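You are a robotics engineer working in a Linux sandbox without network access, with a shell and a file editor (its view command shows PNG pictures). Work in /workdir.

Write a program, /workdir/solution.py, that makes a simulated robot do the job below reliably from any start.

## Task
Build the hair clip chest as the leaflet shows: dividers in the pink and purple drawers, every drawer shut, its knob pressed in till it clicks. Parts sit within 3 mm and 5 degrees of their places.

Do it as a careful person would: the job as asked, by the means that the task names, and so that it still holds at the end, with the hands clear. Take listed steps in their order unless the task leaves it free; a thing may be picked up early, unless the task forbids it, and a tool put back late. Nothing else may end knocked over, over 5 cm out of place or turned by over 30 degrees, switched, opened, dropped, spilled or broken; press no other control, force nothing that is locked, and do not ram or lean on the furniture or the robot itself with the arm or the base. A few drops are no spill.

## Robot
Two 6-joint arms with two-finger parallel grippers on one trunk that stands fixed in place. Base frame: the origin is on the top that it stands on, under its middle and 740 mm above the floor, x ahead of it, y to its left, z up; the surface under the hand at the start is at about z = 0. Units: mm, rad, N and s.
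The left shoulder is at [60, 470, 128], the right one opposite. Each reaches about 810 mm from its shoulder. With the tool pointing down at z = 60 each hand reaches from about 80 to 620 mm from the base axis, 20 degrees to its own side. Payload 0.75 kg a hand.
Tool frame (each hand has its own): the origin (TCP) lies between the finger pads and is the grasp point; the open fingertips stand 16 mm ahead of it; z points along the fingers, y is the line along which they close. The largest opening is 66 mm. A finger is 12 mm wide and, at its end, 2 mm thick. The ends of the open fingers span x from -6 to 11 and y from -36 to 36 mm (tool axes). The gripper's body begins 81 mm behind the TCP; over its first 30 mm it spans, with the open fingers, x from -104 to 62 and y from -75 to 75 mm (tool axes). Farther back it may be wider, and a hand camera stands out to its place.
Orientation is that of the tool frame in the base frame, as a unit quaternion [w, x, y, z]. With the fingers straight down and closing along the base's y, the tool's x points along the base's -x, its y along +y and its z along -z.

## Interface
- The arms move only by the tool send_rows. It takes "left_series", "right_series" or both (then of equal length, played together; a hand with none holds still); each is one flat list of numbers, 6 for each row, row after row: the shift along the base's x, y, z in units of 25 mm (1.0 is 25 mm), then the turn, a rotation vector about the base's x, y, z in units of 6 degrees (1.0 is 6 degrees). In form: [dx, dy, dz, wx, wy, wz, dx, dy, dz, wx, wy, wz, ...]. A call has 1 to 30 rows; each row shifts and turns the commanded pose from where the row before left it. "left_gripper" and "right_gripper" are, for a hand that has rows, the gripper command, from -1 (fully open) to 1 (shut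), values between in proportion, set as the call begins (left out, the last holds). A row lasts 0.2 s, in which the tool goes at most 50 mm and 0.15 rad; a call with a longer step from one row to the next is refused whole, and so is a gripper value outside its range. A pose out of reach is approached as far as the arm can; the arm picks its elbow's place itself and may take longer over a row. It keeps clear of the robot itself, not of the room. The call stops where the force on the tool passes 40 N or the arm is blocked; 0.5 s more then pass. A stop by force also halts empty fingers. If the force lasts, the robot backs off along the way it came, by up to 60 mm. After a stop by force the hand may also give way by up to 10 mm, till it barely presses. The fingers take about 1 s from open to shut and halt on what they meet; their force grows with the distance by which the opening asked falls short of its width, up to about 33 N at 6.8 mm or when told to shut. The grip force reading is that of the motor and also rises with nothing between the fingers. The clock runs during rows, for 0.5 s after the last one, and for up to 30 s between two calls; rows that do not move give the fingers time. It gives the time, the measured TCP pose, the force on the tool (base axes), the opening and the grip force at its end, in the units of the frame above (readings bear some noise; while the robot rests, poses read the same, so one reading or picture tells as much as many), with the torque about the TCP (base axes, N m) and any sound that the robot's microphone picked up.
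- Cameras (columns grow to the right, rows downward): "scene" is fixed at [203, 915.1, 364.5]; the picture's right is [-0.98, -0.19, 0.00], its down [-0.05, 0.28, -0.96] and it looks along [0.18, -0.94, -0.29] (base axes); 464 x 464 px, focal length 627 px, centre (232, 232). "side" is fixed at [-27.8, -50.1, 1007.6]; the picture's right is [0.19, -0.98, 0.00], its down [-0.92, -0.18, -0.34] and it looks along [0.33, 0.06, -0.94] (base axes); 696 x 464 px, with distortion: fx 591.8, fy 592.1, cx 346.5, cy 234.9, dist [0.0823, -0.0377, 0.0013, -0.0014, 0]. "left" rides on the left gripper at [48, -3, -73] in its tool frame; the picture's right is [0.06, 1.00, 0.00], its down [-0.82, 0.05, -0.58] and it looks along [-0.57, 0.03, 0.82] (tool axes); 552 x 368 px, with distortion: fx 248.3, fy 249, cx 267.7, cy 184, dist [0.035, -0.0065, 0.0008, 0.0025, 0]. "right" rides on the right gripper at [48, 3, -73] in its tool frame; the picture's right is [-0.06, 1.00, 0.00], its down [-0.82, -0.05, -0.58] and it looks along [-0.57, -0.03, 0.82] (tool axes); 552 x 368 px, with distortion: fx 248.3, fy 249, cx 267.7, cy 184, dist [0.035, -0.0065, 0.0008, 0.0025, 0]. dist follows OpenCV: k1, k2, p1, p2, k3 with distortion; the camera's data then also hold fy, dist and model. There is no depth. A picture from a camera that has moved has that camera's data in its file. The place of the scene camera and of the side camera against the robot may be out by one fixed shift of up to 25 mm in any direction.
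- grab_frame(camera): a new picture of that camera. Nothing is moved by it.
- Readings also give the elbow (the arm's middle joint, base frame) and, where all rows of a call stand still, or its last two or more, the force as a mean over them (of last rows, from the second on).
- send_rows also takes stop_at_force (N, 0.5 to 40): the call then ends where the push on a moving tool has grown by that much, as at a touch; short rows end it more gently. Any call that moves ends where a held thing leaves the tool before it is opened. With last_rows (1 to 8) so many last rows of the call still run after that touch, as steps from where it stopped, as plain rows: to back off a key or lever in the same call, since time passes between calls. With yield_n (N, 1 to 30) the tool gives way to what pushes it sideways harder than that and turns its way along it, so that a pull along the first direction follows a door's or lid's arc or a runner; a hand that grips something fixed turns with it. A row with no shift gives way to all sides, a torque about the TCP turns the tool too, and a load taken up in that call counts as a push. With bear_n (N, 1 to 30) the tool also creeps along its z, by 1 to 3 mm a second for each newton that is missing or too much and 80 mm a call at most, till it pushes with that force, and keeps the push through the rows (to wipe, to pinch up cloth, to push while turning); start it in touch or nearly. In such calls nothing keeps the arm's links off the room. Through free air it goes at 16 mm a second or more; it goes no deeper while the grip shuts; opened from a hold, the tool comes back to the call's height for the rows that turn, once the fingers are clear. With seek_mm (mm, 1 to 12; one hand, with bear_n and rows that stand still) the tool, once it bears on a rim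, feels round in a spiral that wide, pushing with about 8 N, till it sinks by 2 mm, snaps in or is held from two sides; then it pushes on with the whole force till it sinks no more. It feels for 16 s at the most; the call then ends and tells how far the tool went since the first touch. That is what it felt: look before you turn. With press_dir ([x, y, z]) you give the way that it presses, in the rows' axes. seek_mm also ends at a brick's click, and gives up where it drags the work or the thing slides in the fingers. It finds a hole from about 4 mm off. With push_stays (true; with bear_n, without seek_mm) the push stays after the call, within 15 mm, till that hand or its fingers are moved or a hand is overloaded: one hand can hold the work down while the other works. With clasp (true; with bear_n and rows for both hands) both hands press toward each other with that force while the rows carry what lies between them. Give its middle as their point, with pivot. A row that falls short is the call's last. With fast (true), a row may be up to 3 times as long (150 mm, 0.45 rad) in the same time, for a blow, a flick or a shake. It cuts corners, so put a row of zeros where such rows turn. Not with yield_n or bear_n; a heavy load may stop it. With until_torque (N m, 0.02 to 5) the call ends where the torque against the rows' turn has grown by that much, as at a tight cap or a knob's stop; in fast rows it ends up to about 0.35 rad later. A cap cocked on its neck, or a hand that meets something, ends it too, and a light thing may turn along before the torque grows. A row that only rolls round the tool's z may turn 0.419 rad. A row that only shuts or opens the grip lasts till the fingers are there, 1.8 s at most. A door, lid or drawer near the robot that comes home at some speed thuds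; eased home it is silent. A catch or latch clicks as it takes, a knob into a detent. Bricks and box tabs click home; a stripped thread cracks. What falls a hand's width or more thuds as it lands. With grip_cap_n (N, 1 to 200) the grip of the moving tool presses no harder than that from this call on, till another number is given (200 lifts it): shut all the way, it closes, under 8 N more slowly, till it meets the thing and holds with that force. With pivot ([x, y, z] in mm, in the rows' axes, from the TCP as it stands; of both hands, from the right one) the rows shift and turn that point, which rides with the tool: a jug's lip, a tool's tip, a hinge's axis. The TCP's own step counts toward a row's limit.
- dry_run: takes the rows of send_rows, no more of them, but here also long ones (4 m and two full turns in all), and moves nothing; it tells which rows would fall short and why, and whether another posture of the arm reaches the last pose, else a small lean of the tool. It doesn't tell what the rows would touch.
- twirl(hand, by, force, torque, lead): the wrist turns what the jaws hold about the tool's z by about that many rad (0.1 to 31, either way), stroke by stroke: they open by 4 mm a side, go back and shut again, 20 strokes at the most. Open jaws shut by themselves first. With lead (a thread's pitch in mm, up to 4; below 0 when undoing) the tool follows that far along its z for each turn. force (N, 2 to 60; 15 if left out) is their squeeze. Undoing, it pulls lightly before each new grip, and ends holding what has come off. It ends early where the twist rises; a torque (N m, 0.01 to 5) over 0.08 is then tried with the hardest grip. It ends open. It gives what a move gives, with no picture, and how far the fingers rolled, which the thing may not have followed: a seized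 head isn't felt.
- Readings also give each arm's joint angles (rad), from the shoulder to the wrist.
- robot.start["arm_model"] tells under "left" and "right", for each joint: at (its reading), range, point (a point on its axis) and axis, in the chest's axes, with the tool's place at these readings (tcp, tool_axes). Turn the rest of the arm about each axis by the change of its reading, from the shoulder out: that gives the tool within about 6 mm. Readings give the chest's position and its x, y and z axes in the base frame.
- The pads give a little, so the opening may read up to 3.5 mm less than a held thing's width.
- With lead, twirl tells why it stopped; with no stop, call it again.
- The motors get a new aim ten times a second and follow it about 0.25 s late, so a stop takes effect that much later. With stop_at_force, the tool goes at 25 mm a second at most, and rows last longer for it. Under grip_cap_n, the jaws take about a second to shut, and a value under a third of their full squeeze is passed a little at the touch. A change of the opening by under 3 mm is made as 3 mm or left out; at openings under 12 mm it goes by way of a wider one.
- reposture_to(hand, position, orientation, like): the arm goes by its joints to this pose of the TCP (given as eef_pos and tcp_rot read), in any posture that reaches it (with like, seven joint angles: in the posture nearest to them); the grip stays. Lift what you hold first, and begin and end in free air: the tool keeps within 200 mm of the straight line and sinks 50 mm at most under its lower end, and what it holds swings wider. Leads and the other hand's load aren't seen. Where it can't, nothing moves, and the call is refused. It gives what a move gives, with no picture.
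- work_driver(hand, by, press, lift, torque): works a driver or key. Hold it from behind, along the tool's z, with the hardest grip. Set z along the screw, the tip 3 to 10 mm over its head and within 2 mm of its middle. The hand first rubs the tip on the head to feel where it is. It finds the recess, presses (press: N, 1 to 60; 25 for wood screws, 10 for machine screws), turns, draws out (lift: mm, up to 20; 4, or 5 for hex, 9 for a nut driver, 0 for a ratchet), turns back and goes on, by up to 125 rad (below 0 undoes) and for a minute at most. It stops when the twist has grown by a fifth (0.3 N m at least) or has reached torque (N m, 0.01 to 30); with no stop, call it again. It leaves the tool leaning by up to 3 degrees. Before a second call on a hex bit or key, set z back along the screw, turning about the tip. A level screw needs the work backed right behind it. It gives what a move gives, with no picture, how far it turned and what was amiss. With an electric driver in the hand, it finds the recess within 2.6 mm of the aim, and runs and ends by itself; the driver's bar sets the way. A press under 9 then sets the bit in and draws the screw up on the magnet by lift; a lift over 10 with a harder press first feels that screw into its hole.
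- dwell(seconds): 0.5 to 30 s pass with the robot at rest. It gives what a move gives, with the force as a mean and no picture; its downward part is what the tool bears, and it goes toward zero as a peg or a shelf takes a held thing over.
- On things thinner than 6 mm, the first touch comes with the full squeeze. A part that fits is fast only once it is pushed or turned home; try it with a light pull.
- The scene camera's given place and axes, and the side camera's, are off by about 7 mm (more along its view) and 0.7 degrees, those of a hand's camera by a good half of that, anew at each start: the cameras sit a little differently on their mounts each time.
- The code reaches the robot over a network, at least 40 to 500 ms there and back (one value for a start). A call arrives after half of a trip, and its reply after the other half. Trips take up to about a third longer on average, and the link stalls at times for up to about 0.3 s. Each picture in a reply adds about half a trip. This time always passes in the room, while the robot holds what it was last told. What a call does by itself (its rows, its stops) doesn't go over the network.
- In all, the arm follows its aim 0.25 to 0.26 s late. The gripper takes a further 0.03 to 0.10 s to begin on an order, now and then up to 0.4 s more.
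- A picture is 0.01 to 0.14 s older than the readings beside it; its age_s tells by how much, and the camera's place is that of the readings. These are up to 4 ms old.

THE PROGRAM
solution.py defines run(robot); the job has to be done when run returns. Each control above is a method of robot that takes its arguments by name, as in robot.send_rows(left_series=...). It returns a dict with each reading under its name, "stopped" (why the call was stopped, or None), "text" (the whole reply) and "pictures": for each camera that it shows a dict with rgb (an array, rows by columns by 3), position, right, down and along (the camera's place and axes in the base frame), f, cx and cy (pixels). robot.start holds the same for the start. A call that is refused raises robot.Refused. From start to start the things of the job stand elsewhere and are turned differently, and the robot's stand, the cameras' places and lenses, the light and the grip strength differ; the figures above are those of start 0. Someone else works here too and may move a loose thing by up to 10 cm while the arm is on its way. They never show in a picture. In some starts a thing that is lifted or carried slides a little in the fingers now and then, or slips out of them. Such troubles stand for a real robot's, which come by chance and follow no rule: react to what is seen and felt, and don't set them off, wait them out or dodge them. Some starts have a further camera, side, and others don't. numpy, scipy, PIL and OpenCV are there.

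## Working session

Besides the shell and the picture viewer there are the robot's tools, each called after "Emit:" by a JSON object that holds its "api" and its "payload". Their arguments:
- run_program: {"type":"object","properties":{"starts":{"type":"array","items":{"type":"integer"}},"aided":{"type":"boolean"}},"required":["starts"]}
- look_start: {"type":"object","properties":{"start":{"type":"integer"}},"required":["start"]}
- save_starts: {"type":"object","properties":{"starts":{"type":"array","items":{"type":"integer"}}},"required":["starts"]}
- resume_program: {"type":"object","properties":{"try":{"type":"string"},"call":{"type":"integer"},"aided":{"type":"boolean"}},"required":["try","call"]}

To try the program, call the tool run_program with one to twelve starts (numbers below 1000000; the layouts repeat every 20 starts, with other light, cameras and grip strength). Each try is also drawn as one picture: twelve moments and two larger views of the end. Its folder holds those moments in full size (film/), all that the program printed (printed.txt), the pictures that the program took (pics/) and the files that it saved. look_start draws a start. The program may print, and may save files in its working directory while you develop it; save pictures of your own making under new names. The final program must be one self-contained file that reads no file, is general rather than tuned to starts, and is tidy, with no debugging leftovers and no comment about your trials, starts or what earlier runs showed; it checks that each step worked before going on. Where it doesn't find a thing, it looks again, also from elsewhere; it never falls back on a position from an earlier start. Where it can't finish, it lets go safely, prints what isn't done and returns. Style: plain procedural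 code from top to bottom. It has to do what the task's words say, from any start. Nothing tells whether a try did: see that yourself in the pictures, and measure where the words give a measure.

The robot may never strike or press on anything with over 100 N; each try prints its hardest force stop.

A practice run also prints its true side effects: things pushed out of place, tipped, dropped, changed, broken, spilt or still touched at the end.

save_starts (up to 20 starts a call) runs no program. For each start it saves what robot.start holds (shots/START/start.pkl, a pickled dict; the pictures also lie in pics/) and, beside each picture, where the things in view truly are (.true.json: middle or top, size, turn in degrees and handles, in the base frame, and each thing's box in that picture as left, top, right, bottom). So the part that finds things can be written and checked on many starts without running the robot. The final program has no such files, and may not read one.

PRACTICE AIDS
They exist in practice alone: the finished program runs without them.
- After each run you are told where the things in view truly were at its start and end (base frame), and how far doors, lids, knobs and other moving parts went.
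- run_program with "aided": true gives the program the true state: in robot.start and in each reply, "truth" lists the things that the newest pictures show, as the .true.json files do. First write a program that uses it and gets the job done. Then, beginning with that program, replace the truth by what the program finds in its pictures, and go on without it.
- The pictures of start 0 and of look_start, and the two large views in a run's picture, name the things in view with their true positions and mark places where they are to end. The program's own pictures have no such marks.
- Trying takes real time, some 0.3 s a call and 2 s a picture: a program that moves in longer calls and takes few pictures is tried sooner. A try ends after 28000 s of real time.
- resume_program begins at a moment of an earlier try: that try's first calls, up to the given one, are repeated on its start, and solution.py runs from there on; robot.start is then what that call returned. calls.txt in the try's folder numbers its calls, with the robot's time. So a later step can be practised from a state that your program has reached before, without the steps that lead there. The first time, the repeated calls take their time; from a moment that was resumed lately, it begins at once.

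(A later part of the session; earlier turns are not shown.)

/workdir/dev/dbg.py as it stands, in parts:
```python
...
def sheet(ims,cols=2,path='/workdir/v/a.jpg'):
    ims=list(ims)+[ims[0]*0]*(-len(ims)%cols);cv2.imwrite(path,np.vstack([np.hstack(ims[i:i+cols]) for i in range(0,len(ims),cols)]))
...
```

```bash
cd /workdir; cat src/c_model.py src/d_vis.py
```

```text
# ---------------------------------------------------------------- the parts' shapes
# A part's origin is the middle of its foot; x runs along its width and its front faces -y.

PLINTH, FLOOR, STOREY = 18.0, 4.3, 39.2
DRAWER_HEIGHT, HOLE_HEIGHT, SLOT_Y = 34.0, 17.0, 3.2


def tier_boxes(z):
    top = z + STOREY
    return [(-68, 68, -50, 50, z, z + FLOOR), (-68, -60, -50, 50, z, top), (60, 68, -50, 50, z, top),
            (-68, 68, 44.8, 50, z, top), (-3, 3, -50, 50, z, top)]


DRAWER_BOXES = [(-28, 28, -47, 47, 0, 3), (-28, -25, -47, 47, 0, DRAWER_HEIGHT), (25, 28, -47, 47, 0, DRAWER_HEIGHT),
                (-28, 28, 44, 47, 0, DRAWER_HEIGHT), (-28, 28, -47, -41, 0, DRAWER_HEIGHT)]
BOXES = dict(base=tier_boxes(PLINTH) + [(-78, 78, -59, 59, 0, PLINTH)], tier=tier_boxes(0),
             top=[(-68, 68, -50, 50, 0, 8), (-30, 30, -5, 5, 26, 36)], divider=[(-24.5, 24.5, -1.5, 1.5, 0, 28)],
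             purple=DRAWER_BOXES, green=DRAWER_BOXES, pink=DRAWER_BOXES, knob=[(-5, 5, -5, 5, 14, 19)])
COLOUR = dict(base="wood", tier="wood", top="wood", divider="white", purple="purple", green="green", pink="pink",
              knob="brass")
shapes = {}


def inside(boxes, points):
    return ((points[:, None] > boxes[:, 0::2]) & (points[:, None] < boxes[:, 1::2])).all(2).any(1)


def hidden(boxes, eye, points):
    """Which points a box hides from the eye."""
    d = points - eye + 1e-9
    low, high = (boxes[:, 0::2] + 0.15 - eye) / d[:, None], (boxes[:, 1::2] - 0.15 - eye) / d[:, None]
    enter, leave = np.minimum(low, high).max(2), np.maximum(low, high).min(2)
    return ((enter < leave) & (enter < 1) & (leave > 0)).any(1)


def box_edges(boxes, spacing):
    """Samples of the outer edges: point, the normals of the two faces, the length that each stands for."""
    rows = []
    for box in boxes:
        for a in range(3):
            b, c = (a + 1) % 3, (a + 2) % 3
            length = box[2 * a + 1] - box[2 * a]
            count = max(1, int(round(length / spacing)))
            for i, j in ((0, 0), (0, 1), (1, 0), (1, 1)):
                for k in range(count):
                    point = np.zeros(3)
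                    point[[a, b, c]] = box[2 * a] + (k + 0.5) * length / count, box[2 * b + i], box[2 * c + j]
                    rows.append(np.r_[point, np.eye(3)[b] * (2 * i - 1), np.eye(3)[c] * (2 * j - 1), length / count])
    E = np.array(rows)
    p, m, n = E[:, :3], 0.2 * E[:, 3:6], 0.2 * E[:, 6:9]
    return np.unique(E[~(inside(boxes, p + m - n) | inside(boxes, p - m + n) | inside(boxes, p + m + n))].round(4), axis=0)


def shape(kind):
    if kind not in shapes:
        boxes = np.array(BOXES[kind], float)
        E = box_edges(boxes, 1.5 if kind == "divider" else 3.0)
        if kind == "base":
            E = E[(np.abs(E[:, 0]) < 69) | (np.abs(E[:, 1]) < 50.5)]
        if kind in ("purple", "green", "pink"):
            ring = [np.array([np.cos(a), 0, np.sin(a)]) for a in np.arange(12) * np.pi / 6]
            E = np.r_[E, [np.r_[2.6 * r + (0, -47, HOLE_HEIGHT), -Y, -r, 1.5] for r in ring]]
        shapes[kind] = dict(boxes=boxes, edges=E, low=boxes[:, 0::2].min(0), high=boxes[:, 1::2].max(0))
    return shapes[kind]


# ---------------------------------------------------------------- pictures

# The finger's outline in tool axes, with y counted outward from the middle of its pad.
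FINGER_LINES = np.array([[(13.35, 14.8, -13.9), (7.57, 2.83, 14.3)], [(8.48, 0.14, 16.0), (-2.0, -0.16, 15.4)],
                         [(-2.9, 0.11, 14.6), (-21.26, 5.19, -36.1)]])
FINGER_HULLS = [[(8.5, 0, 16), (7.6, 2.8, 16), (-2.4, 0, 16), (19.7, 28, -45), (-30, 7.5, -60), (-30, 40, -60)],
                [(25.2, 5, -45), (25.2, 70, -45), (-30, 7.5, -60), (-30, 70, -60)]]
TABLE_CHROMA = np.array([0.32, 0.03])


def project(view, points):
    """Pixels of points given in the camera's axes."""
    z = np.maximum(points[..., 2], 1.0)
    x, y = points[..., 0] / z, points[..., 1] / z
    k1, k2, p1, p2, k3 = view["dist"]
    r = np.minimum(x * x + y * y, 3.0)
    g = 1 + r * (k1 + r * (k2 + r * k3))
    return np.stack([view["f"] * (x * g + 2 * p1 * x * y + p2 * (r + 2 * x * x)) + view["cx"] - 0.5,
                     view["fy"] * (y * g + p1 * (r + 2 * y * y) + 2 * p2 * x * y) + view["cy"] - 0.5], -1)


def rays(view, pixels):
    K = np.array([[view["f"], 0, view["cx"] - 0.5], [0, view["fy"], view["cy"] - 0.5], [0, 0, 1]])
    flat = cv2.undistortPoints(np.array(pixels, float).reshape(-1, 1, 2), K, np.array(view["dist"], float)).reshape(-1, 2)
    return np.c_[flat, np.ones(len(flat))]


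def pixel_jacobian(view, T, points):
    """Pixels of a part's points, and how they move with small steps of the part."""
    pixels = project(view, carry(T, points))
    steps = np.diag([1e-2] * 3 + [1e-4] * 3)
    return pixels, np.stack([(project(view, carry(nudge(T, s), points)) - pixels) / s.sum() for s in steps], -1)


def sample(image, pixels, how=cv2.INTER_LINEAR):
    grid = pixels.reshape(len(pixels), -1, 2).astype(np.float32)
    return cv2.remap(image, grid, None, how, borderMode=cv2.BORDER_REPLICATE).reshape(pixels.shape[:-1] + image.shape[2:])


def blur(image, sigma):
    return cv2.GaussianBlur(image.astype(np.float32), (0, 0), sigma)


def chroma(rgb):
    L = np.log(blur(rgb, 1.0) + 6)
    return np.dstack([L[..., 0] - L[..., 2], L[..., 1] - (L[..., 0] + L[..., 2]) / 2])


def balance_colours(hand, view):
    """Takes the table, the commonest bright and mildly warm colour, as the camera's reference."""
    c, light = chroma(view["rgb"]), blur(view["rgb"].mean(2), 1.0)
    table = (light > 0.6 * np.percentile(light, 90)) & (np.abs(c - TABLE_CHROMA) < (0.18, 0.1)).all(2)
    arms[hand]["cast"] = np.median(c[table], axis=0) - TABLE_CHROMA
    arms[hand]["light"] = float(np.median(light[table]))


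def colour_mask(view, colour):
    """How much each pixel looks like the colour, from 0 to 1."""
    if colour not in view:
        u, v = np.moveaxis(view["chroma"], 2, 0)
        light = blur(view["rgb"].mean(2), 0.7) / arms[view["hand"]]["light"]
        margins = dict(wood=[(u - 0.5) / 0.12, (v + 0.08) / 0.05, (0.2 * u + 0.05 - v) / 0.05],
                       brass=[(u - 0.62) / 0.12, (v - 0.2 * u + 0.02) / 0.03],
                       purple=[(-0.16 - v) / 0.08, (0.06 - u) / 0.1], pink=[(-0.13 - v) / 0.08, (u - 0.12) / 0.1],
                       green=[(v - 0.16) / 0.08, (0.25 - u) / 0.1],
                       white=[(0.2 - np.abs(u - 0.03)) / 0.06, (0.1 - np.abs(v)) / 0.05, (light - 0.66) / 0.12])[colour]
        view[colour] = (np.clip(0.5 + np.min(margins, axis=0), 0, 1) * view["free"]).astype(np.float32)
    return view[colour]


def finger_points(points, width):
    """Points of one finger's outline for both fingers, in tool axes."""
    one = np.array(points, float) + (0, width / 2, 0)
    return one * (1, -1, 1), one


def make_view(hand, picture):
    arm = arms[hand]
    view = dict(picture, hand=hand, fy=picture.get("fy", picture["f"]), dist=picture.get("dist", [0.0] * 5))
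    view["smooth"] = blur(view["rgb"], 0.7) * (110 / arm["light"])
    view["chroma"] = chroma(view["rgb"]) - arm["cast"]
    covered = np.zeros(view["rgb"].shape[:2], np.uint8)
    for hull in FINGER_HULLS:
        for points in finger_points(hull, arm["width"]):
            pixels = project(view, carry(inverse(arm["mount"]), points))
            cv2.fillConvexPoly(covered, cv2.convexHull(pixels.round().astype(np.int32)), 1)
    view["free"] = cv2.dilate(covered, np.ones((7, 7), np.uint8)) == 0
    return view


def in_view(view, points):
    """Which points (camera's axes) show in the picture, clear of the fingers."""
    pixels = project(view, points)
    height, width = view["free"].shape
    good = (points[..., 2] > 15) & (pixels > 3).all(-1) & (pixels < (width - 4, height - 4)).all(-1)
    at = np.where(good[..., None], pixels, 0).astype(int)
    return good & view["free"][at[..., 1], at[..., 0]]


def edge_offsets(image, pixels, normals, reach):
    """Along each normal: the offsets tried, where the change peaks (finely), and the change there."""
    offsets = np.arange(-reach - 1, reach + 1.01, 0.5)
    line = pixels[:, None] + normals[:, None] * offsets[:, None]
    side = normals[:, None, ::-1] * (1, -1)
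    profile = sum(sample(image, line + side * s, cv2.INTER_CUBIC) for s in (-1.2, 0, 1.2)) / 3
    change = np.linalg.norm(profile[:, 2:] - profile[:, :-2], axis=2)
    before, here, after = change[:, :-2], change[:, 1:-1], change[:, 2:]
    peaks = (here >= after) & (here > before)
    fine = offsets[2:-2] + 0.25 * peaks * (before - after) / np.minimum(before - 2 * here + after, -1e-6)
    return fine, here * peaks


def find_mount(hand, picture, reply):
    """Where the camera sits on the hand, from the outline of the open fingers. Returns its covariance."""
    arm = arms[hand]
    axes = np.array([picture["right"], picture["down"], picture["along"]]).T
    nominal = inverse(read_pose(reply, hand)) @ pose(picture["position"], turn_of(axes))
    arm["mount"] = nominal
    view = make_view(hand, picture)
    along = np.concatenate([[a + (b - a) * f for f in np.linspace(*span)]
                            for (a, b), span in zip(FINGER_LINES, ((0.03, 0.97, 20), (0.2, 0.8, 6), (0.03, 0.97, 20)))])
    ahead = along + 0.3 * np.repeat(unit(FINGER_LINES[:, 1] - FINGER_LINES[:, 0]), (20, 6, 20), axis=0)
    points, further = np.vstack(finger_points(along, arm["width"])), np.vstack(finger_points(ahead, arm["width"]))
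    seen = carry(inverse(nominal), points)
    tangents = unit(project(view, carry(inverse(nominal), further)) - project(view, seen))
    outward = tangents[:, ::-1] * (-1, 1) * np.sign(points[:, 1:2])
    light = np.log(blur(view["rgb"].max(2), 2.0) + 30)
    grid = np.stack(np.meshgrid(np.arange(-9, 10), np.arange(-9, 10), np.arange(-18, 19, 1.5)), -1).reshape(-1, 3)
    pixels = project(view, seen - grid[:, None])
    contrast = np.minimum(sample(light, pixels + 3 * outward) - sample(light, pixels - 3 * outward), 0.5).mean(1)
    mount = nudge(nominal, np.r_[grid[contrast.argmax()], 0, 0, 0])
    prior = np.diag(1 / np.array([5, 5, 7, 0.006, 0.006, 0.006]) ** 2)
    for reach in (5, 4, 3, 2, 2, 2):
        pixels, J = pixel_jacobian(view, np.eye(4), carry(inverse(mount), points))
        fine, change = edge_offsets(view["smooth"], pixels, outward, reach)
        dark = 1 / (sample(light, pixels[:, None] + outward[:, None] * (fine[..., None] - 2.5)) - 2.5) ** 4
        best = (change * dark).argmax(1)[:, None]
        miss, strength = np.take_along_axis(fine, best, 1)[:, 0], np.take_along_axis(change, best, 1)[:, 0]
        A = -np.einsum("ni,nij->nj", outward, J)
        weight = np.minimum(strength / 20, 1) / (1 + (miss / (0.25 * reach)) ** 2)
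        information = A.T @ (A * weight[:, None]) + prior
        mount = nudge(mount, np.linalg.solve(information, A.T @ (weight * miss) + prior @ step_to(mount, nominal)))
    arm["mount"] = mount
    return np.linalg.inv(information) + np.diag([0.3, 0.3, 0.6, 0.001, 0.001, 0.001]) ** 2


# ---------------------------------------------------------------- fitting a part to a picture

def outline(view, kind, T, blockers):
    """The edge samples that show of a part at T in the camera's axes; blockers are other parts there."""
    eye = inverse(T)[:3, 3]
    E = shape(kind)["edges"]
    facing = np.stack([(unit(eye - E[:, :3]) * E[:, k:k + 3]).sum(1) for k in (3, 6)], 1)
    keep = (facing.max(1) > 0.05) & in_view(view, carry(T, E[:, :3]))
    keep[keep] = ~hidden(shape(kind)["boxes"], eye, E[keep, :3])
    for other, place in blockers:
        into = inverse(place) @ T
        boxes, p, m, n = shape(other)["boxes"], E[keep, :3], E[keep, 3:6], E[keep, 6:9]
        touching = inside(boxes, carry(into, p + 1.6 * m - n)) | inside(boxes, carry(into, p + 1.6 * n - m))
        keep[keep] = ~(hidden(boxes, inverse(place)[:3, 3], carry(into, p)) | touching & (COLOUR[other] == COLOUR[kind]))
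    E, facing = E[keep], facing[keep]
    pixels, J = pixel_jacobian(view, T, E[:, :3])
    tangents = project(view, carry(T, E[:, :3] + 0.1 * np.cross(E[:, 3:6], E[:, 6:9]))) - pixels
    normals = unit(tangents[:, ::-1] * (-1, 1))
    onto_face = np.where((facing[:, 0] > facing[:, 1])[:, None], -E[:, 6:9], -E[:, 3:6])
    normals *= np.where((np.einsum("nij,nj->ni", J[..., :3], onto_face) * normals).sum(1) > 0, -1, 1)[:, None]
    return dict(points=E[:, :3], pixels=pixels, normals=normals, J=J, rim=facing.min(1) < 0,
                size=np.minimum(np.linalg.norm(tangents, axis=1) * 10 * E[:, 9] / 6, 1),
                tinted=(E[:, 2] > PLINTH + 0.1) | (kind != "base"))


def edge_maps(view, sigma):
    """For each of eight directions, how near each pixel is to an edge across that direction."""
    if "edges" not in view:
        gx, gy = cv2.Sobel(view["smooth"], -1, 1, 0) / 8, cv2.Sobel(view["smooth"], -1, 0, 1) / 8
        xx, xy, yy = (gx * gx).sum(2), (gx * gy).sum(2), (gy * gy).sum(2)
        across = [np.sqrt(np.abs(xx * c * c + 2 * xy * c * s + yy * s * s))
                  for c, s in ((np.cos(a), np.sin(a)) for a in np.arange(8) * np.pi / 8)]
        view["edges"] = [np.where(view["free"], np.clip((across[k] - 1.3 * across[(k + 4) % 8] - 0.6) / 4, 0, 1), 0.15)
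                         for k in range(8)]
    if ("edges", sigma) not in view:
        view["edges", sigma] = np.vstack([blur(image, sigma) for image in view["edges"]])
    return view["edges", sigma]


def search(view, kind, T, spread, blockers):
    """Narrows a wide guess (T, with covariance spread) down by rounds of random tries."""
    rng = np.random.default_rng(0)
    height, width = view["free"].shape
    tint = np.where(view["free"], colour_mask(view, COLOUR[kind]), 0.5)
    for _ in range(9):
        edge = outline(view, kind, T, blockers)
        if len(edge["points"]) < 12:
            break
        pick = rng.permutation(len(edge["points"]))[:140]
        pixels, normals, J, rim, tinted = (edge[key][pick] for key in ("pixels", "normals", "J", "rim", "tinted"))
        scatter = np.sqrt(np.einsum("nij,jk,nik->", J, spread, J) / len(J) / 2)
        if scatter < 0.8:
            break
        sigma = 1.0 if scatter < 3 else 2.0 if scatter < 8 else 4.0
        tries = rng.standard_normal((1500, 6)) @ np.linalg.cholesky(spread).T
        at = np.clip(pixels + np.einsum("nij,kj->kni", J, tries), 0, (width - 1, height - 1))
        layer = np.round(np.arctan2(normals[:, 1], normals[:, 0]) / np.pi * 8) % 8 * height
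        score = sample(edge_maps(view, sigma), at + np.c_[0 * layer, layer]).mean(1) * (1 + sigma / 2)
        soft = blur(tint, sigma)
        score += (sample(soft, at - normals * sigma) * tinted).mean(1)
        score -= (sample(soft, at + normals * (1 + 1.5 * sigma)) * rim * tinted).mean(1) * 0.7
        best = tries[np.argsort(-score)[:25]]
        T, spread = nudge(T, best[:8].mean(0)), np.cov(best.T) + 0.1 * spread
    return T


def refine(view, kind, T, guess, spread, blockers):
    """Draws the part's edges onto those of the picture. Returns the fit, or None if too little shows."""
    tint, prior = colour_mask(view, COLOUR[kind]), np.linalg.inv(spread)
    for reach in (3, 2.5, 2, 1.5, 1.5):
        edge = outline(view, kind, T, blockers)
        pixels, normals = edge["pixels"], edge["normals"]
        if len(pixels) < 12:
            return None
        fine, change = edge_offsets(view["smooth"], pixels, normals, reach)
        coloured = sample(tint, pixels[:, None] + normals[:, None] * (fine[..., None] - 1.5))
        coloured = np.where(edge["tinted"][:, None], np.minimum(1.0, 0.1 + 2 * coloured), 1.0)
        merit = np.clip(change / 8 - 0.2, 0, 1) * coloured
        best = (merit * np.exp(-0.5 * (fine / (0.7 * reach)) ** 2)).argmax(1)[:, None]
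        miss, merit = np.take_along_axis(fine, best, 1)[:, 0], np.take_along_axis(merit, best, 1)[:, 0]
        A, step = np.einsum("ni,nij->nj", normals, edge["J"]), np.zeros(6)
        for _ in range(4):
            weight = merit * edge["size"] / (1 + ((miss - A @ step) / (0.25 * reach)) ** 2) / 0.35 ** 2
            step = np.linalg.solve(A.T @ (A * weight[:, None]) + prior, A.T @ (weight * miss) + prior @ step_to(T, guess))
        T, miss = nudge(T, step), miss - A @ step
    matched = np.minimum(4 * merit, 1) * np.exp(-0.5 * (miss / 0.6) ** 2) * edge["size"]
    U, strength, V = np.linalg.svd(A * np.sqrt(weight)[:, None], full_matrices=False)
    return dict(kind=kind, pose=T, rows=strength[:, None] * V, miss=U.T @ (np.sqrt(weight) * miss), support=matched.sum(),
                quality=matched.sum() / edge["size"].sum(), pixels=pixels, matched=matched / edge["size"])


def fit_part(view, kind, guess, spread, blockers):
    return refine(view, kind, search(view, kind, guess, spread, blockers), guess, spread, blockers)
```

```bash
cd /workdir; cat src/e_filter.py dev/dbg.py dev/lib.py dev/mk.sh dev/x1.py
```

```text
# ---------------------------------------------------------------- the filter
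# Per arm it keeps 24 numbers: joint offsets, flex under weight, a local joint error, the camera's mount.
# Per part it keeps a pose: in the base frame, or in the tool's axes while a hand holds the part.

parts = {}
belief = {}


def sigmas(along, turn):
    """A covariance from standard deviations along the axes (mm) and about them (degrees)."""
    return np.diag(np.r_[along * np.ones(3), np.radians(turn) * np.ones(3)] ** 2)


def set_up_filter(start):
    belief["P"] = np.zeros((48, 48))
    for k, (hand, arm) in enumerate(arms.items()):
        picture = start["pictures"][hand]
        balance_colours(hand, picture)
        arm["slot"] = 24 * k
        block = np.diag(np.r_[[0.04] * 6, [0.0, 0.002, 0.003, 0.02, 0.02, 0.0], [LOCAL_ERROR] * 6, np.zeros(6)] ** 2)
        block[18:, 18:] = find_mount(hand, picture, start)
        belief["P"][24 * k:24 * k + 24, 24 * k:24 * k + 24] = block


def put(name, T, spread, kind=None, hand=None):
    """Enters a part, or sets its pose anew."""
    if name not in parts:
        parts[name] = dict(kind=kind, slot=len(belief["P"]), built=False)
        belief["P"] = np.pad(belief["P"], (0, 6))
    part, P = parts[name], belief["P"]
    own = slice(part["slot"], part["slot"] + 6)
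    P[own], P[:, own] = 0, 0
    P[own, own] = spread
    part.update(pose=T, hand=hand)


def loosen(names, spread):
    """Allows that the parts have moved as one, by spread in the axes of the first."""
    G = np.zeros((len(belief["P"]), 6))
    for name in names:
        G[parts[name]["slot"]:parts[name]["slot"] + 6] = adjoint(inverse(where(name)) @ where(names[0]))
    belief["P"] += G @ spread @ G.T


def where(name):
    part = parts[name]
    return tool(part["hand"]) @ part["pose"] if part["hand"] else part["pose"]


def camera(hand):
    return tool(hand) @ arms[hand]["mount"]


def arm_rows(hand, T, with_mount):
    """How the filter's numbers move a frame at T that rides on the hand, in that frame's axes."""
    arm = arms[hand]
    at, J = jacobian(hand, true_joints(hand))
    J = adjoint(inverse(T) @ at) @ J
    G = np.zeros((6, len(belief["P"])))
    G[:, arm["slot"]:arm["slot"] + 18] = np.c_[J, J * weight_torque(hand, arm["q"]), J]
    if with_mount:
        G[:, arm["slot"] + 18:arm["slot"] + 24] = adjoint(inverse(T) @ at @ arm["mount"])
    return G


def expect(hand, name):
    """The part's pose in the camera's axes, and how the filter's numbers move it."""
    part, T = parts[name], where(name)
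    G = -arm_rows(hand, T, True)
    G[:, part["slot"]:part["slot"] + 6] = np.eye(6)
    if part["hand"]:
        G += arm_rows(part["hand"], T, False)
    return inverse(camera(hand)) @ T, G


def absorb(hand, name, fit):
    """Corrects the filter by a fit of the part in the hand's picture."""
    P, A = belief["P"], fit["rows"]
    noise = np.eye(6) + A @ sigmas(0.12, 0.1) @ A.T
    done = np.zeros(len(P))
    for _ in range(3):
        T, G = expect(hand, name)
        H = A @ G
        gain = np.linalg.solve(H @ P @ H.T + noise, H @ P).T
        step = gain @ (fit["miss"] - A @ step_to(fit["pose"], T) + H @ done) - done
        done += step
        for arm in arms.values():
            own = step[arm["slot"]:arm["slot"] + 24]
            arm.update(offset=arm["offset"] + own[:6], flex=arm["flex"] + own[6:12], local=arm["local"] + own[12:18],
                       mount=nudge(arm["mount"], own[18:]))
        for part in parts.values():
            part["pose"] = nudge(part["pose"], step[part["slot"]:part["slot"] + 6])
    P -= gain @ H @ P
    belief["P"] = (P + P.T) / 2


def age_arms():
    """Forgets the local joint errors as the arms move on."""
    P = belief["P"]
    for hand, arm in arms.items():
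        own, kept = slice(arm["slot"] + 12, arm["slot"] + 18), local_share(hand, arm["q"])
        P[own] *= kept
        P[:, own] *= kept
        P[own, own] += np.eye(6) * (1 - kept ** 2) * LOCAL_ERROR ** 2
        arm.update(local=arm["local"] * kept, looked=arm["q"])


def look(robot, hand):
    picture = robot.grab_frame(camera=hand)["pictures"][hand]
    age_arms()
    return make_view(hand, picture)


def blockers_of(hand, name, T):
    """The other known parts that may hide a part at T from the hand's camera, in the camera's axes."""
    to_camera, found = inverse(camera(hand)), []
    for other, part in parts.items():
        if other != name and not part.get("lost"):
            place = to_camera @ where(other)
            share = np.clip(place[:3, 3] @ T[:3, 3] / (T[:3, 3] @ T[:3, 3]), 0, 1)
            if norm(place[:3, 3] - share * T[:3, 3]) < 160:
                found.append((part["kind"], place))
    return found


def measure(view, name, extra=0):
    """Fits a known part where the filter expects it, give or take extra. Returns the fit, or None."""
    hand = view["hand"]
    T, G = expect(hand, name)
    spread = 2 * G @ belief["P"] @ G.T + sigmas(0.3, 0.3) + extra
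    return fit_part(view, parts[name]["kind"], T, spread, blockers_of(hand, name, T))


# ---------------------------------------------------------------- finding parts

def guesses(view, kind, height, count):
    """Poses, standing at the height, where the picture has the part's colour and outline."""
    rng, form = np.random.default_rng(0), shape(kind)
    tint = colour_mask(view, COLOUR[kind])
    rows, columns = np.nonzero(tint > 0.7)
    if len(rows) < 20:
        return []
    eye, pick = camera(view["hand"]), rng.integers(len(rows), size=12000)
    low, high = (shape("tier")["low"] + PLINTH * Z, shape("tier")["high"] + PLINTH * Z) if kind == "base" else (form["low"], form["high"])
    low, high = (low, high * (1, 1, 0) + 8 * Z) if kind == "top" else (low, high)
    d = rays(view, np.c_[columns[pick], rows[pick]]) @ eye[:3, :3].T
    spots = eye[:3, 3] + d * ((height + (low[2] + high[2]) / 2 - eye[2, 3]) / np.minimum(d[:, 2], -1e-3))[:, None]
    spots = spots[(spots[:, 0] > 40) & (spots[:, 0] < 560) & (np.abs(spots[:, 1]) < 560), :2]
    if not len(spots):
        return []
    yaws = rng.uniform(0, np.pi, len(spots))
    ring = np.array([(x, y) for x in (-1, -0.5, 0, 0.5, 1) for y in (-1, -0.5, 0, 0.5, 1) if max(abs(x), abs(y)) == 1])
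    soft = blur(np.where(view["free"], tint, 0.4), 1.0 if kind in ("divider", "knob") else 2.0)

    def tint_at(flat, z):
        x = spots[:, :1] + np.outer(np.cos(yaws), flat[:, 0]) - np.outer(np.sin(yaws), flat[:, 1])
        y = spots[:, 1:] + np.outer(np.sin(yaws), flat[:, 0]) + np.outer(np.cos(yaws), flat[:, 1])
        points = carry(inverse(eye), np.stack([x, y, 0 * x + height + z], -1))
        return np.where(in_view(view, points), sample(soft, project(view, points)), 0.4)

    within, around = ring * np.maximum(high[:2] - 4, 0), ring * (high[:2] + 6)
    score = (tint_at(within, high[2]) + tint_at(within, (low[2] + high[2]) / 2)).mean(1) / 2
    score -= np.minimum(tint_at(around, high[2]), tint_at(around, low[2])).mean(1)
    found = []
    while len(found) < count and score.max() > 0.25:
        k = score.argmax()
        found.append(shift(*spots[k], height) @ spin(Z, np.degrees(yaws[k])))
        close = np.linalg.norm(spots - spots[k], axis=1) < max(12, 0.6 * high[:2].min())
        score[close & ((np.abs(np.sin(yaws - yaws[k])) < 0.5) | (kind == "knob"))] = -1
    return found
import pickle,time,sys
np.set_printoptions(precision=2,suppress=True,linewidth=200)
def bright(a):
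    a=a.astype(float); return np.clip(255*(a/np.percentile(a,99.5))**0.8,0,255).astype(np.uint8)
def draw(view,fits,k=1.5,mask=True):
    im=cv2.resize(bright(view['rgb'][:,:,::-1]),None,fx=k,fy=k,interpolation=cv2.INTER_CUBIC)
    if mask:
        for c in cv2.findContours((~view['free']).astype(np.uint8),cv2.RETR_LIST,cv2.CHAIN_APPROX_SIMPLE)[0]: cv2.polylines(im,[(c*k).astype(np.int32)],True,(255,255,0))
    for f in fits:
        if not f: continue
        for u,m in zip(f['pixels'],f['matched']): cv2.circle(im,tuple(np.round(((u+.5)*k-.5)*8).astype(int)),8,(0,255,0) if m>.4 else (0,0,255),-1,cv2.LINE_AA,3)
        cv2.putText(im,'%s %.2f'%(f['kind'],f['quality']),tuple((f['pixels'].mean(0)*k-(30,0)).astype(int)),0,.45,(255,0,0),1,cv2.LINE_AA)
    return im
def sheet(ims,cols=2,path='/workdir/v/a.jpg'):
    ims=list(ims)+[ims[0]*0]*(-len(ims)%cols);cv2.imwrite(path,np.vstack([np.hstack(ims[i:i+cols]) for i in range(0,len(ims),cols)]))
def kind_of(n):
    for k in('base','tier','top','divider','purple','green','pink','knob'):
        if k in n: return k
def truth_pose(t): return shift(t['centre'][0],t['centre'][1],t['foot_top_z'][0])@spin(Z,t['yaw'])
def reset(s):
    arms.clear();parts.clear();belief.clear();set_up_arms(s);set_up_filter(s)

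LOGF=[]
def log(*a):
    if not LOGF: LOGF.append(open('out.txt','w'))
    print(*a,file=LOGF[0],flush=True)
def snap(view,fits,name):
    cv2.imwrite(name+'.jpg',draw(view,fits))
def keep(view,name):
    pickle.dump(dict(pic={k:view[k] for k in('rgb','f','fy','cx','cy','dist','hand')},arms=arms,parts=parts,belief=belief),open(name+'.pkl','wb'))
def see_all(robot,h,name,kinds=('base','tier','purple','green','pink')):
    v=look(robot,h);F=[];msg=''
    share=lambda n:in_view(v,carry(expect(h,n)[0],shape(parts[n]['kind'])['edges'][:,:3])).mean()
    for n in sorted(parts,key=lambda n:-share(n)):
        T=expect(h,n)[0]
        if share(n)<.35 or T[2,3]>380 or parts[n]['kind'] not in kinds: continue
        f=measure(v,n);F.append(f)
        if f:
            msg+=' %s %.2f (%.1f)'%(n,f['quality'],norm(carry(f['pose'],(0,0,20))-carry(T,(0,0,20))))
            if f['quality']>.6: absorb(h,n,f)
    log(name,h,msg);snap(v,F,name);keep(v,name);return v
def from_truth(s):
    c={}
    for t in sorted(s['truth'],key=lambda t:(round(t['centre'][0]/60),t['centre'][1])):
        k=kind_of(t['name']);c[k]=c.get(k,0)+1
        put(k+('' if k in('base','top') else str(c[k])),truth_pose(t),sigmas(np.array([7,7,.5]),np.array([.2,.2,2])),k)
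import glob
for _f in sorted(glob.glob('/workdir/src/[a-y]_*.py'))+['/workdir/dev/dbg.py']: exec(compile(open(_f).read(),_f,'exec'))
def restore(path):
    d=pickle.load(open(path,'rb'))
    for a,k in((arms,'arms'),(parts,'parts'),(belief,'belief')): a.clear();a.update(d[k])
    return make_view(d['pic']['hand'],d['pic'])
#!/bin/bash
cd /workdir; cat src/[a-y]_*.py dev/dbg.py dev/$1.py > solution.py; python3 -m py_compile solution.py
def run(robot):
    s=robot.start;reset(s);from_truth(s)
    for h,sg in(('right',-1),('left',1)): take_command(robot,h,shift(260,sg*280,230)@DOWN)
    h='left'
    for i,(x,y,z,a) in enumerate([(360,330,200,0),(380,200,170,-60),(350,80,170,0),(380,60,130,-90)]):
        swing(robot,h,shift(x,y,z)@spin(Z,a)@DOWN);see_all(robot,h,'s%d'%i)
    k=0
    T=where('top')
    for a,t,d in((0,0,60),(-90,0,60),(-45,25,40),(90,20,40),(-90,35,30)):
        swing(robot,h,shift(*T[:2,3],36+d)@spin(Z,a)@shift(-15-t,0,0)@spin(Y,-t)@DOWN);see_all(robot,h,'t%d'%k);k+=1
    T=where('knob1');k=0
    for a,t,d in((0,0,30),(0,30,28),(-90,30,30),(-45,40,32),(-90,0,30)):
        swing(robot,h,shift(*T[:2,3],26+d)@spin(Z,a)@shift(-10-t*1.,0,0)@spin(Y,-t)@DOWN);see_all(robot,h,'k%d'%k);k+=1
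    move(robot,h,shift(0,0,100)@tool(h))
    B=where('base');G=min([B@shift(0,0,PLINTH+STOREY-4)@spin(Z,a)@DOWN for a in(90,-90)],key=lambda G:abs(solve(h,G)[5]))
    swing(robot,h,shift(z=60)@G);see_all(robot,h,'b0');set_grip(robot,h,30)
    B=where('base');G=min([B@shift(0,0,PLINTH+STOREY-4)@spin(Z,a)@DOWN for a in(90,-90)],key=lambda G:abs(solve(h,G)[5]))
    move(robot,h,shift(z=25)@G,G,pace=12);settle(robot,h,G,.8);see_all(robot,h,'b1')
    r=set_grip(robot,h,0);log(r['text']);see_all(robot,h,'b2')
    def rep(G):
        r=move(robot,h,G,pace=8);log(step_to(tool(h),G)*[1,1,1,57,57,57],r['left_ft_force'],r['left_wrist_torque'],r['left_width'],r['stopped'],[(k,v) for k,v in r.items() if 'sound' in k])
    rep(shift(z=10)@G);rep(shift(z=25)@G);see_all(robot,h,'b3',());rep(G)
    for dx in(-20,-60,-120): rep(shift(dx,0,0)@G)
    G=shift(-120,0,0)@G;see_all(robot,h,'b4',())
    for a in(10,30,60): rep(G@spin(Z,a))
    see_all(robot,h,'b5',())
    set_grip(robot,h,30);move(robot,h,shift(z=80)@tool(h));see_all(robot,h,'b6',())
```

```bash
cd /workdir; ls runs/013_start6 runs/013_start6/*/ | head -100; cat runs/013_start6/out.txt | cut -c1-250; python3 - <<'E'
exec(open('dev/lib.py').read())
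sheet([cv2.resize(cv2.imread('runs/013_start6/%s.jpg'%n),None,fx=.8,fy=.8) for n in ['t0','t1','t2','t3','t4','s1']],2,'v/a.jpg')
sheet([cv2.resize(cv2.imread('runs/013_start6/%s.jpg'%n),None,fx=.8,fy=.8) for n in ['k0','k1','k2','k3','k4','s0']],2,'v/b.jpg')
E
```

```text
runs/013_start6:
b0.jpg
b0.pkl
b1.jpg
b1.pkl
b2.jpg
b2.pkl
b3.jpg
b3.pkl
b4.jpg
b4.pkl
b5.jpg
b5.pkl
b6.jpg
b6.pkl
calls.txt
film
film.png
k0.jpg
k0.pkl
k1.jpg
k1.pkl
k2.jpg
k2.pkl
k3.jpg
k3.pkl
k4.jpg
k4.pkl
out.txt
pics
printed.txt
s0.jpg
s0.pkl
s1.jpg
s1.pkl
s2.jpg
s2.pkl
s3.jpg
s3.pkl
solution.py
t0.jpg
t0.pkl
t1.jpg
t1.pkl
t2.jpg
t2.pkl
t3.jpg
t3.pkl
t4.jpg
t4.pkl

runs/013_start6/film/:
00_0s.png
01_15s.png
02_20s.png
03_30s.png
04_49s.png
05_60s.png
06_82s.png
07_88s.png
08_102s.png
09_115s.png
10_124s.png
11_134s.png

runs/013_start6/pics/:
000_left.json
000_left.png
000_right.json
000_right.png
000_scene.json
000_scene.png
000_side.json
000_side.png
005_left.json
005_left.png
007_left.json
007_left.png
010_left.json
010_left.png
013_left.json
013_left.png
016_left.json
016_left.png
019_left.json
019_left.png
021_left.json
021_left.png
025_left.json
025_left.png
029_left.json
029_left.png
033_left.json
033_left.png
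035_left.json
035_left.png
039_left.json
039_left.png
043_left.json
043_left.png
s0 left  tier2 0.81 (7.4) tier1 0.92 (1.9)
s1 left  base 0.86 (1.1)
s2 left  base 0.86 (1.7)
s3 left  pink1 0.77 (2.3) purple1 0.80 (0.8) purple2 0.74 (1.0) green2 0.81 (1.3) base 0.89 (2.0)
t0 left 
t1 left  base 0.87 (2.8)
t2 left 
t3 left  tier2 0.86 (4.4) tier1 0.77 (0.1)
t4 left  base 0.76 (2.5)
k0 left 
k1 left  tier2 0.77 (1.3)
k2 left  base 0.78 (1.5)
k3 left  base 0.82 (5.5)
k4 left 
b0 left  base 0.91 (1.6)
b1 left  base 0.86 (0.4)
t: 104.9
left_eef_pos: [396.2, 8.1, 53.2]
left_tcp_rot: [0.011, 0.057, 0.998, 0.009]
left_ft_force: [-1.6, 1.3, 0.4]
left_mean force: [-0.33, 0.33, -0.13]
left_wrist_torque: [-0.06, -0.15, -0.03]
left_width: 6.0
left_grasp_force: 20.2
left_joint angles: [0.951, 0.901, 0.0, 0.721, -0.028, 1.522, 0.838]
left_elbow: [218.0, 249.0, 268.2]
right_eef_pos: [259.7, -280.4, 226.0]
right_tcp_rot: [-0.004, -0.001, 1.0, -0.004]
right_ft_force: [-0.4, 0.4, 0.3]
right_mean force: [0.02, 0.1, 0.21]
right_wrist_torque: [0.02, 0.0, 0.03]
right_width: 66.0
right_grasp_force: 0.2
right_joint angles: [0.759, -0.267, 0.0, 1.864, 0.0, 1.559, 0.756]
right_elbow: [44.1, -485.0, 432.7]
left joints allow a turn about the tool's z of: [3.84, -2.094]
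chest position: [0.1, 0.1, 128.1]
chest axes: [[1.0, 0.0, 0.0], [0.0, 1.0, 0.0], [0.0, 0.0, 1.0]]
b2 left 
[-2.14 -2.02 -8.13  0.91 -0.74  0.03] [-4.7, 6.4, -9.2] [-0.07, -0.09, -0.01] 6.0 None []
[-0.08 -0.78 -9.25  0.42 -0.33  0.02] [2.7, -4.0, -8.8] [-0.04, 0.02, -0.03] 6.0 None []
b3 left 
[-1.35  0.71 -1.25  0.17 -0.22 -0.13] [1.8, -4.2, -4.7] [0.05, 0.16, -0.01] 6.0 None []
[ 1.81 -1.15  2.5   0.24  0.15  0.12] [-5.4, 8.3, -9.7] [-0.09, -0.04, 0.02] 6.0 None []
[ 6.25 -2.97 -1.87  0.02  0.37  0.57] [8.1, -6.2, -2.6] [0.11, -0.08, 0.01] 6.0 None []
[-0.88 -0.03 -3.41  0.31 -0.38 -0.07] [0.7, 1.7, -8.8] [-0.11, -0.08, 0.03] 6.0 None []
b4 left 
[-2.75  0.58 -3.26  0.26 -0.39 -0.28] [-0.4, 2.4, -10.3] [-0.13, 0.03, -0.03] 6.0 None []
[-1.06  2.19 -0.84  0.07 -0.06 -0.18] [0.6, -2.3, -8.8] [0.03, 0.04, 0.02] 6.0 None []
[-2.64  0.97 -2.53 -0.15 -0.59 -0.1 ] [-1.5, 2.4, -10.0] [0.09, 0.06, -0.01] 6.0 None []
b5 left 
b6 left 
```

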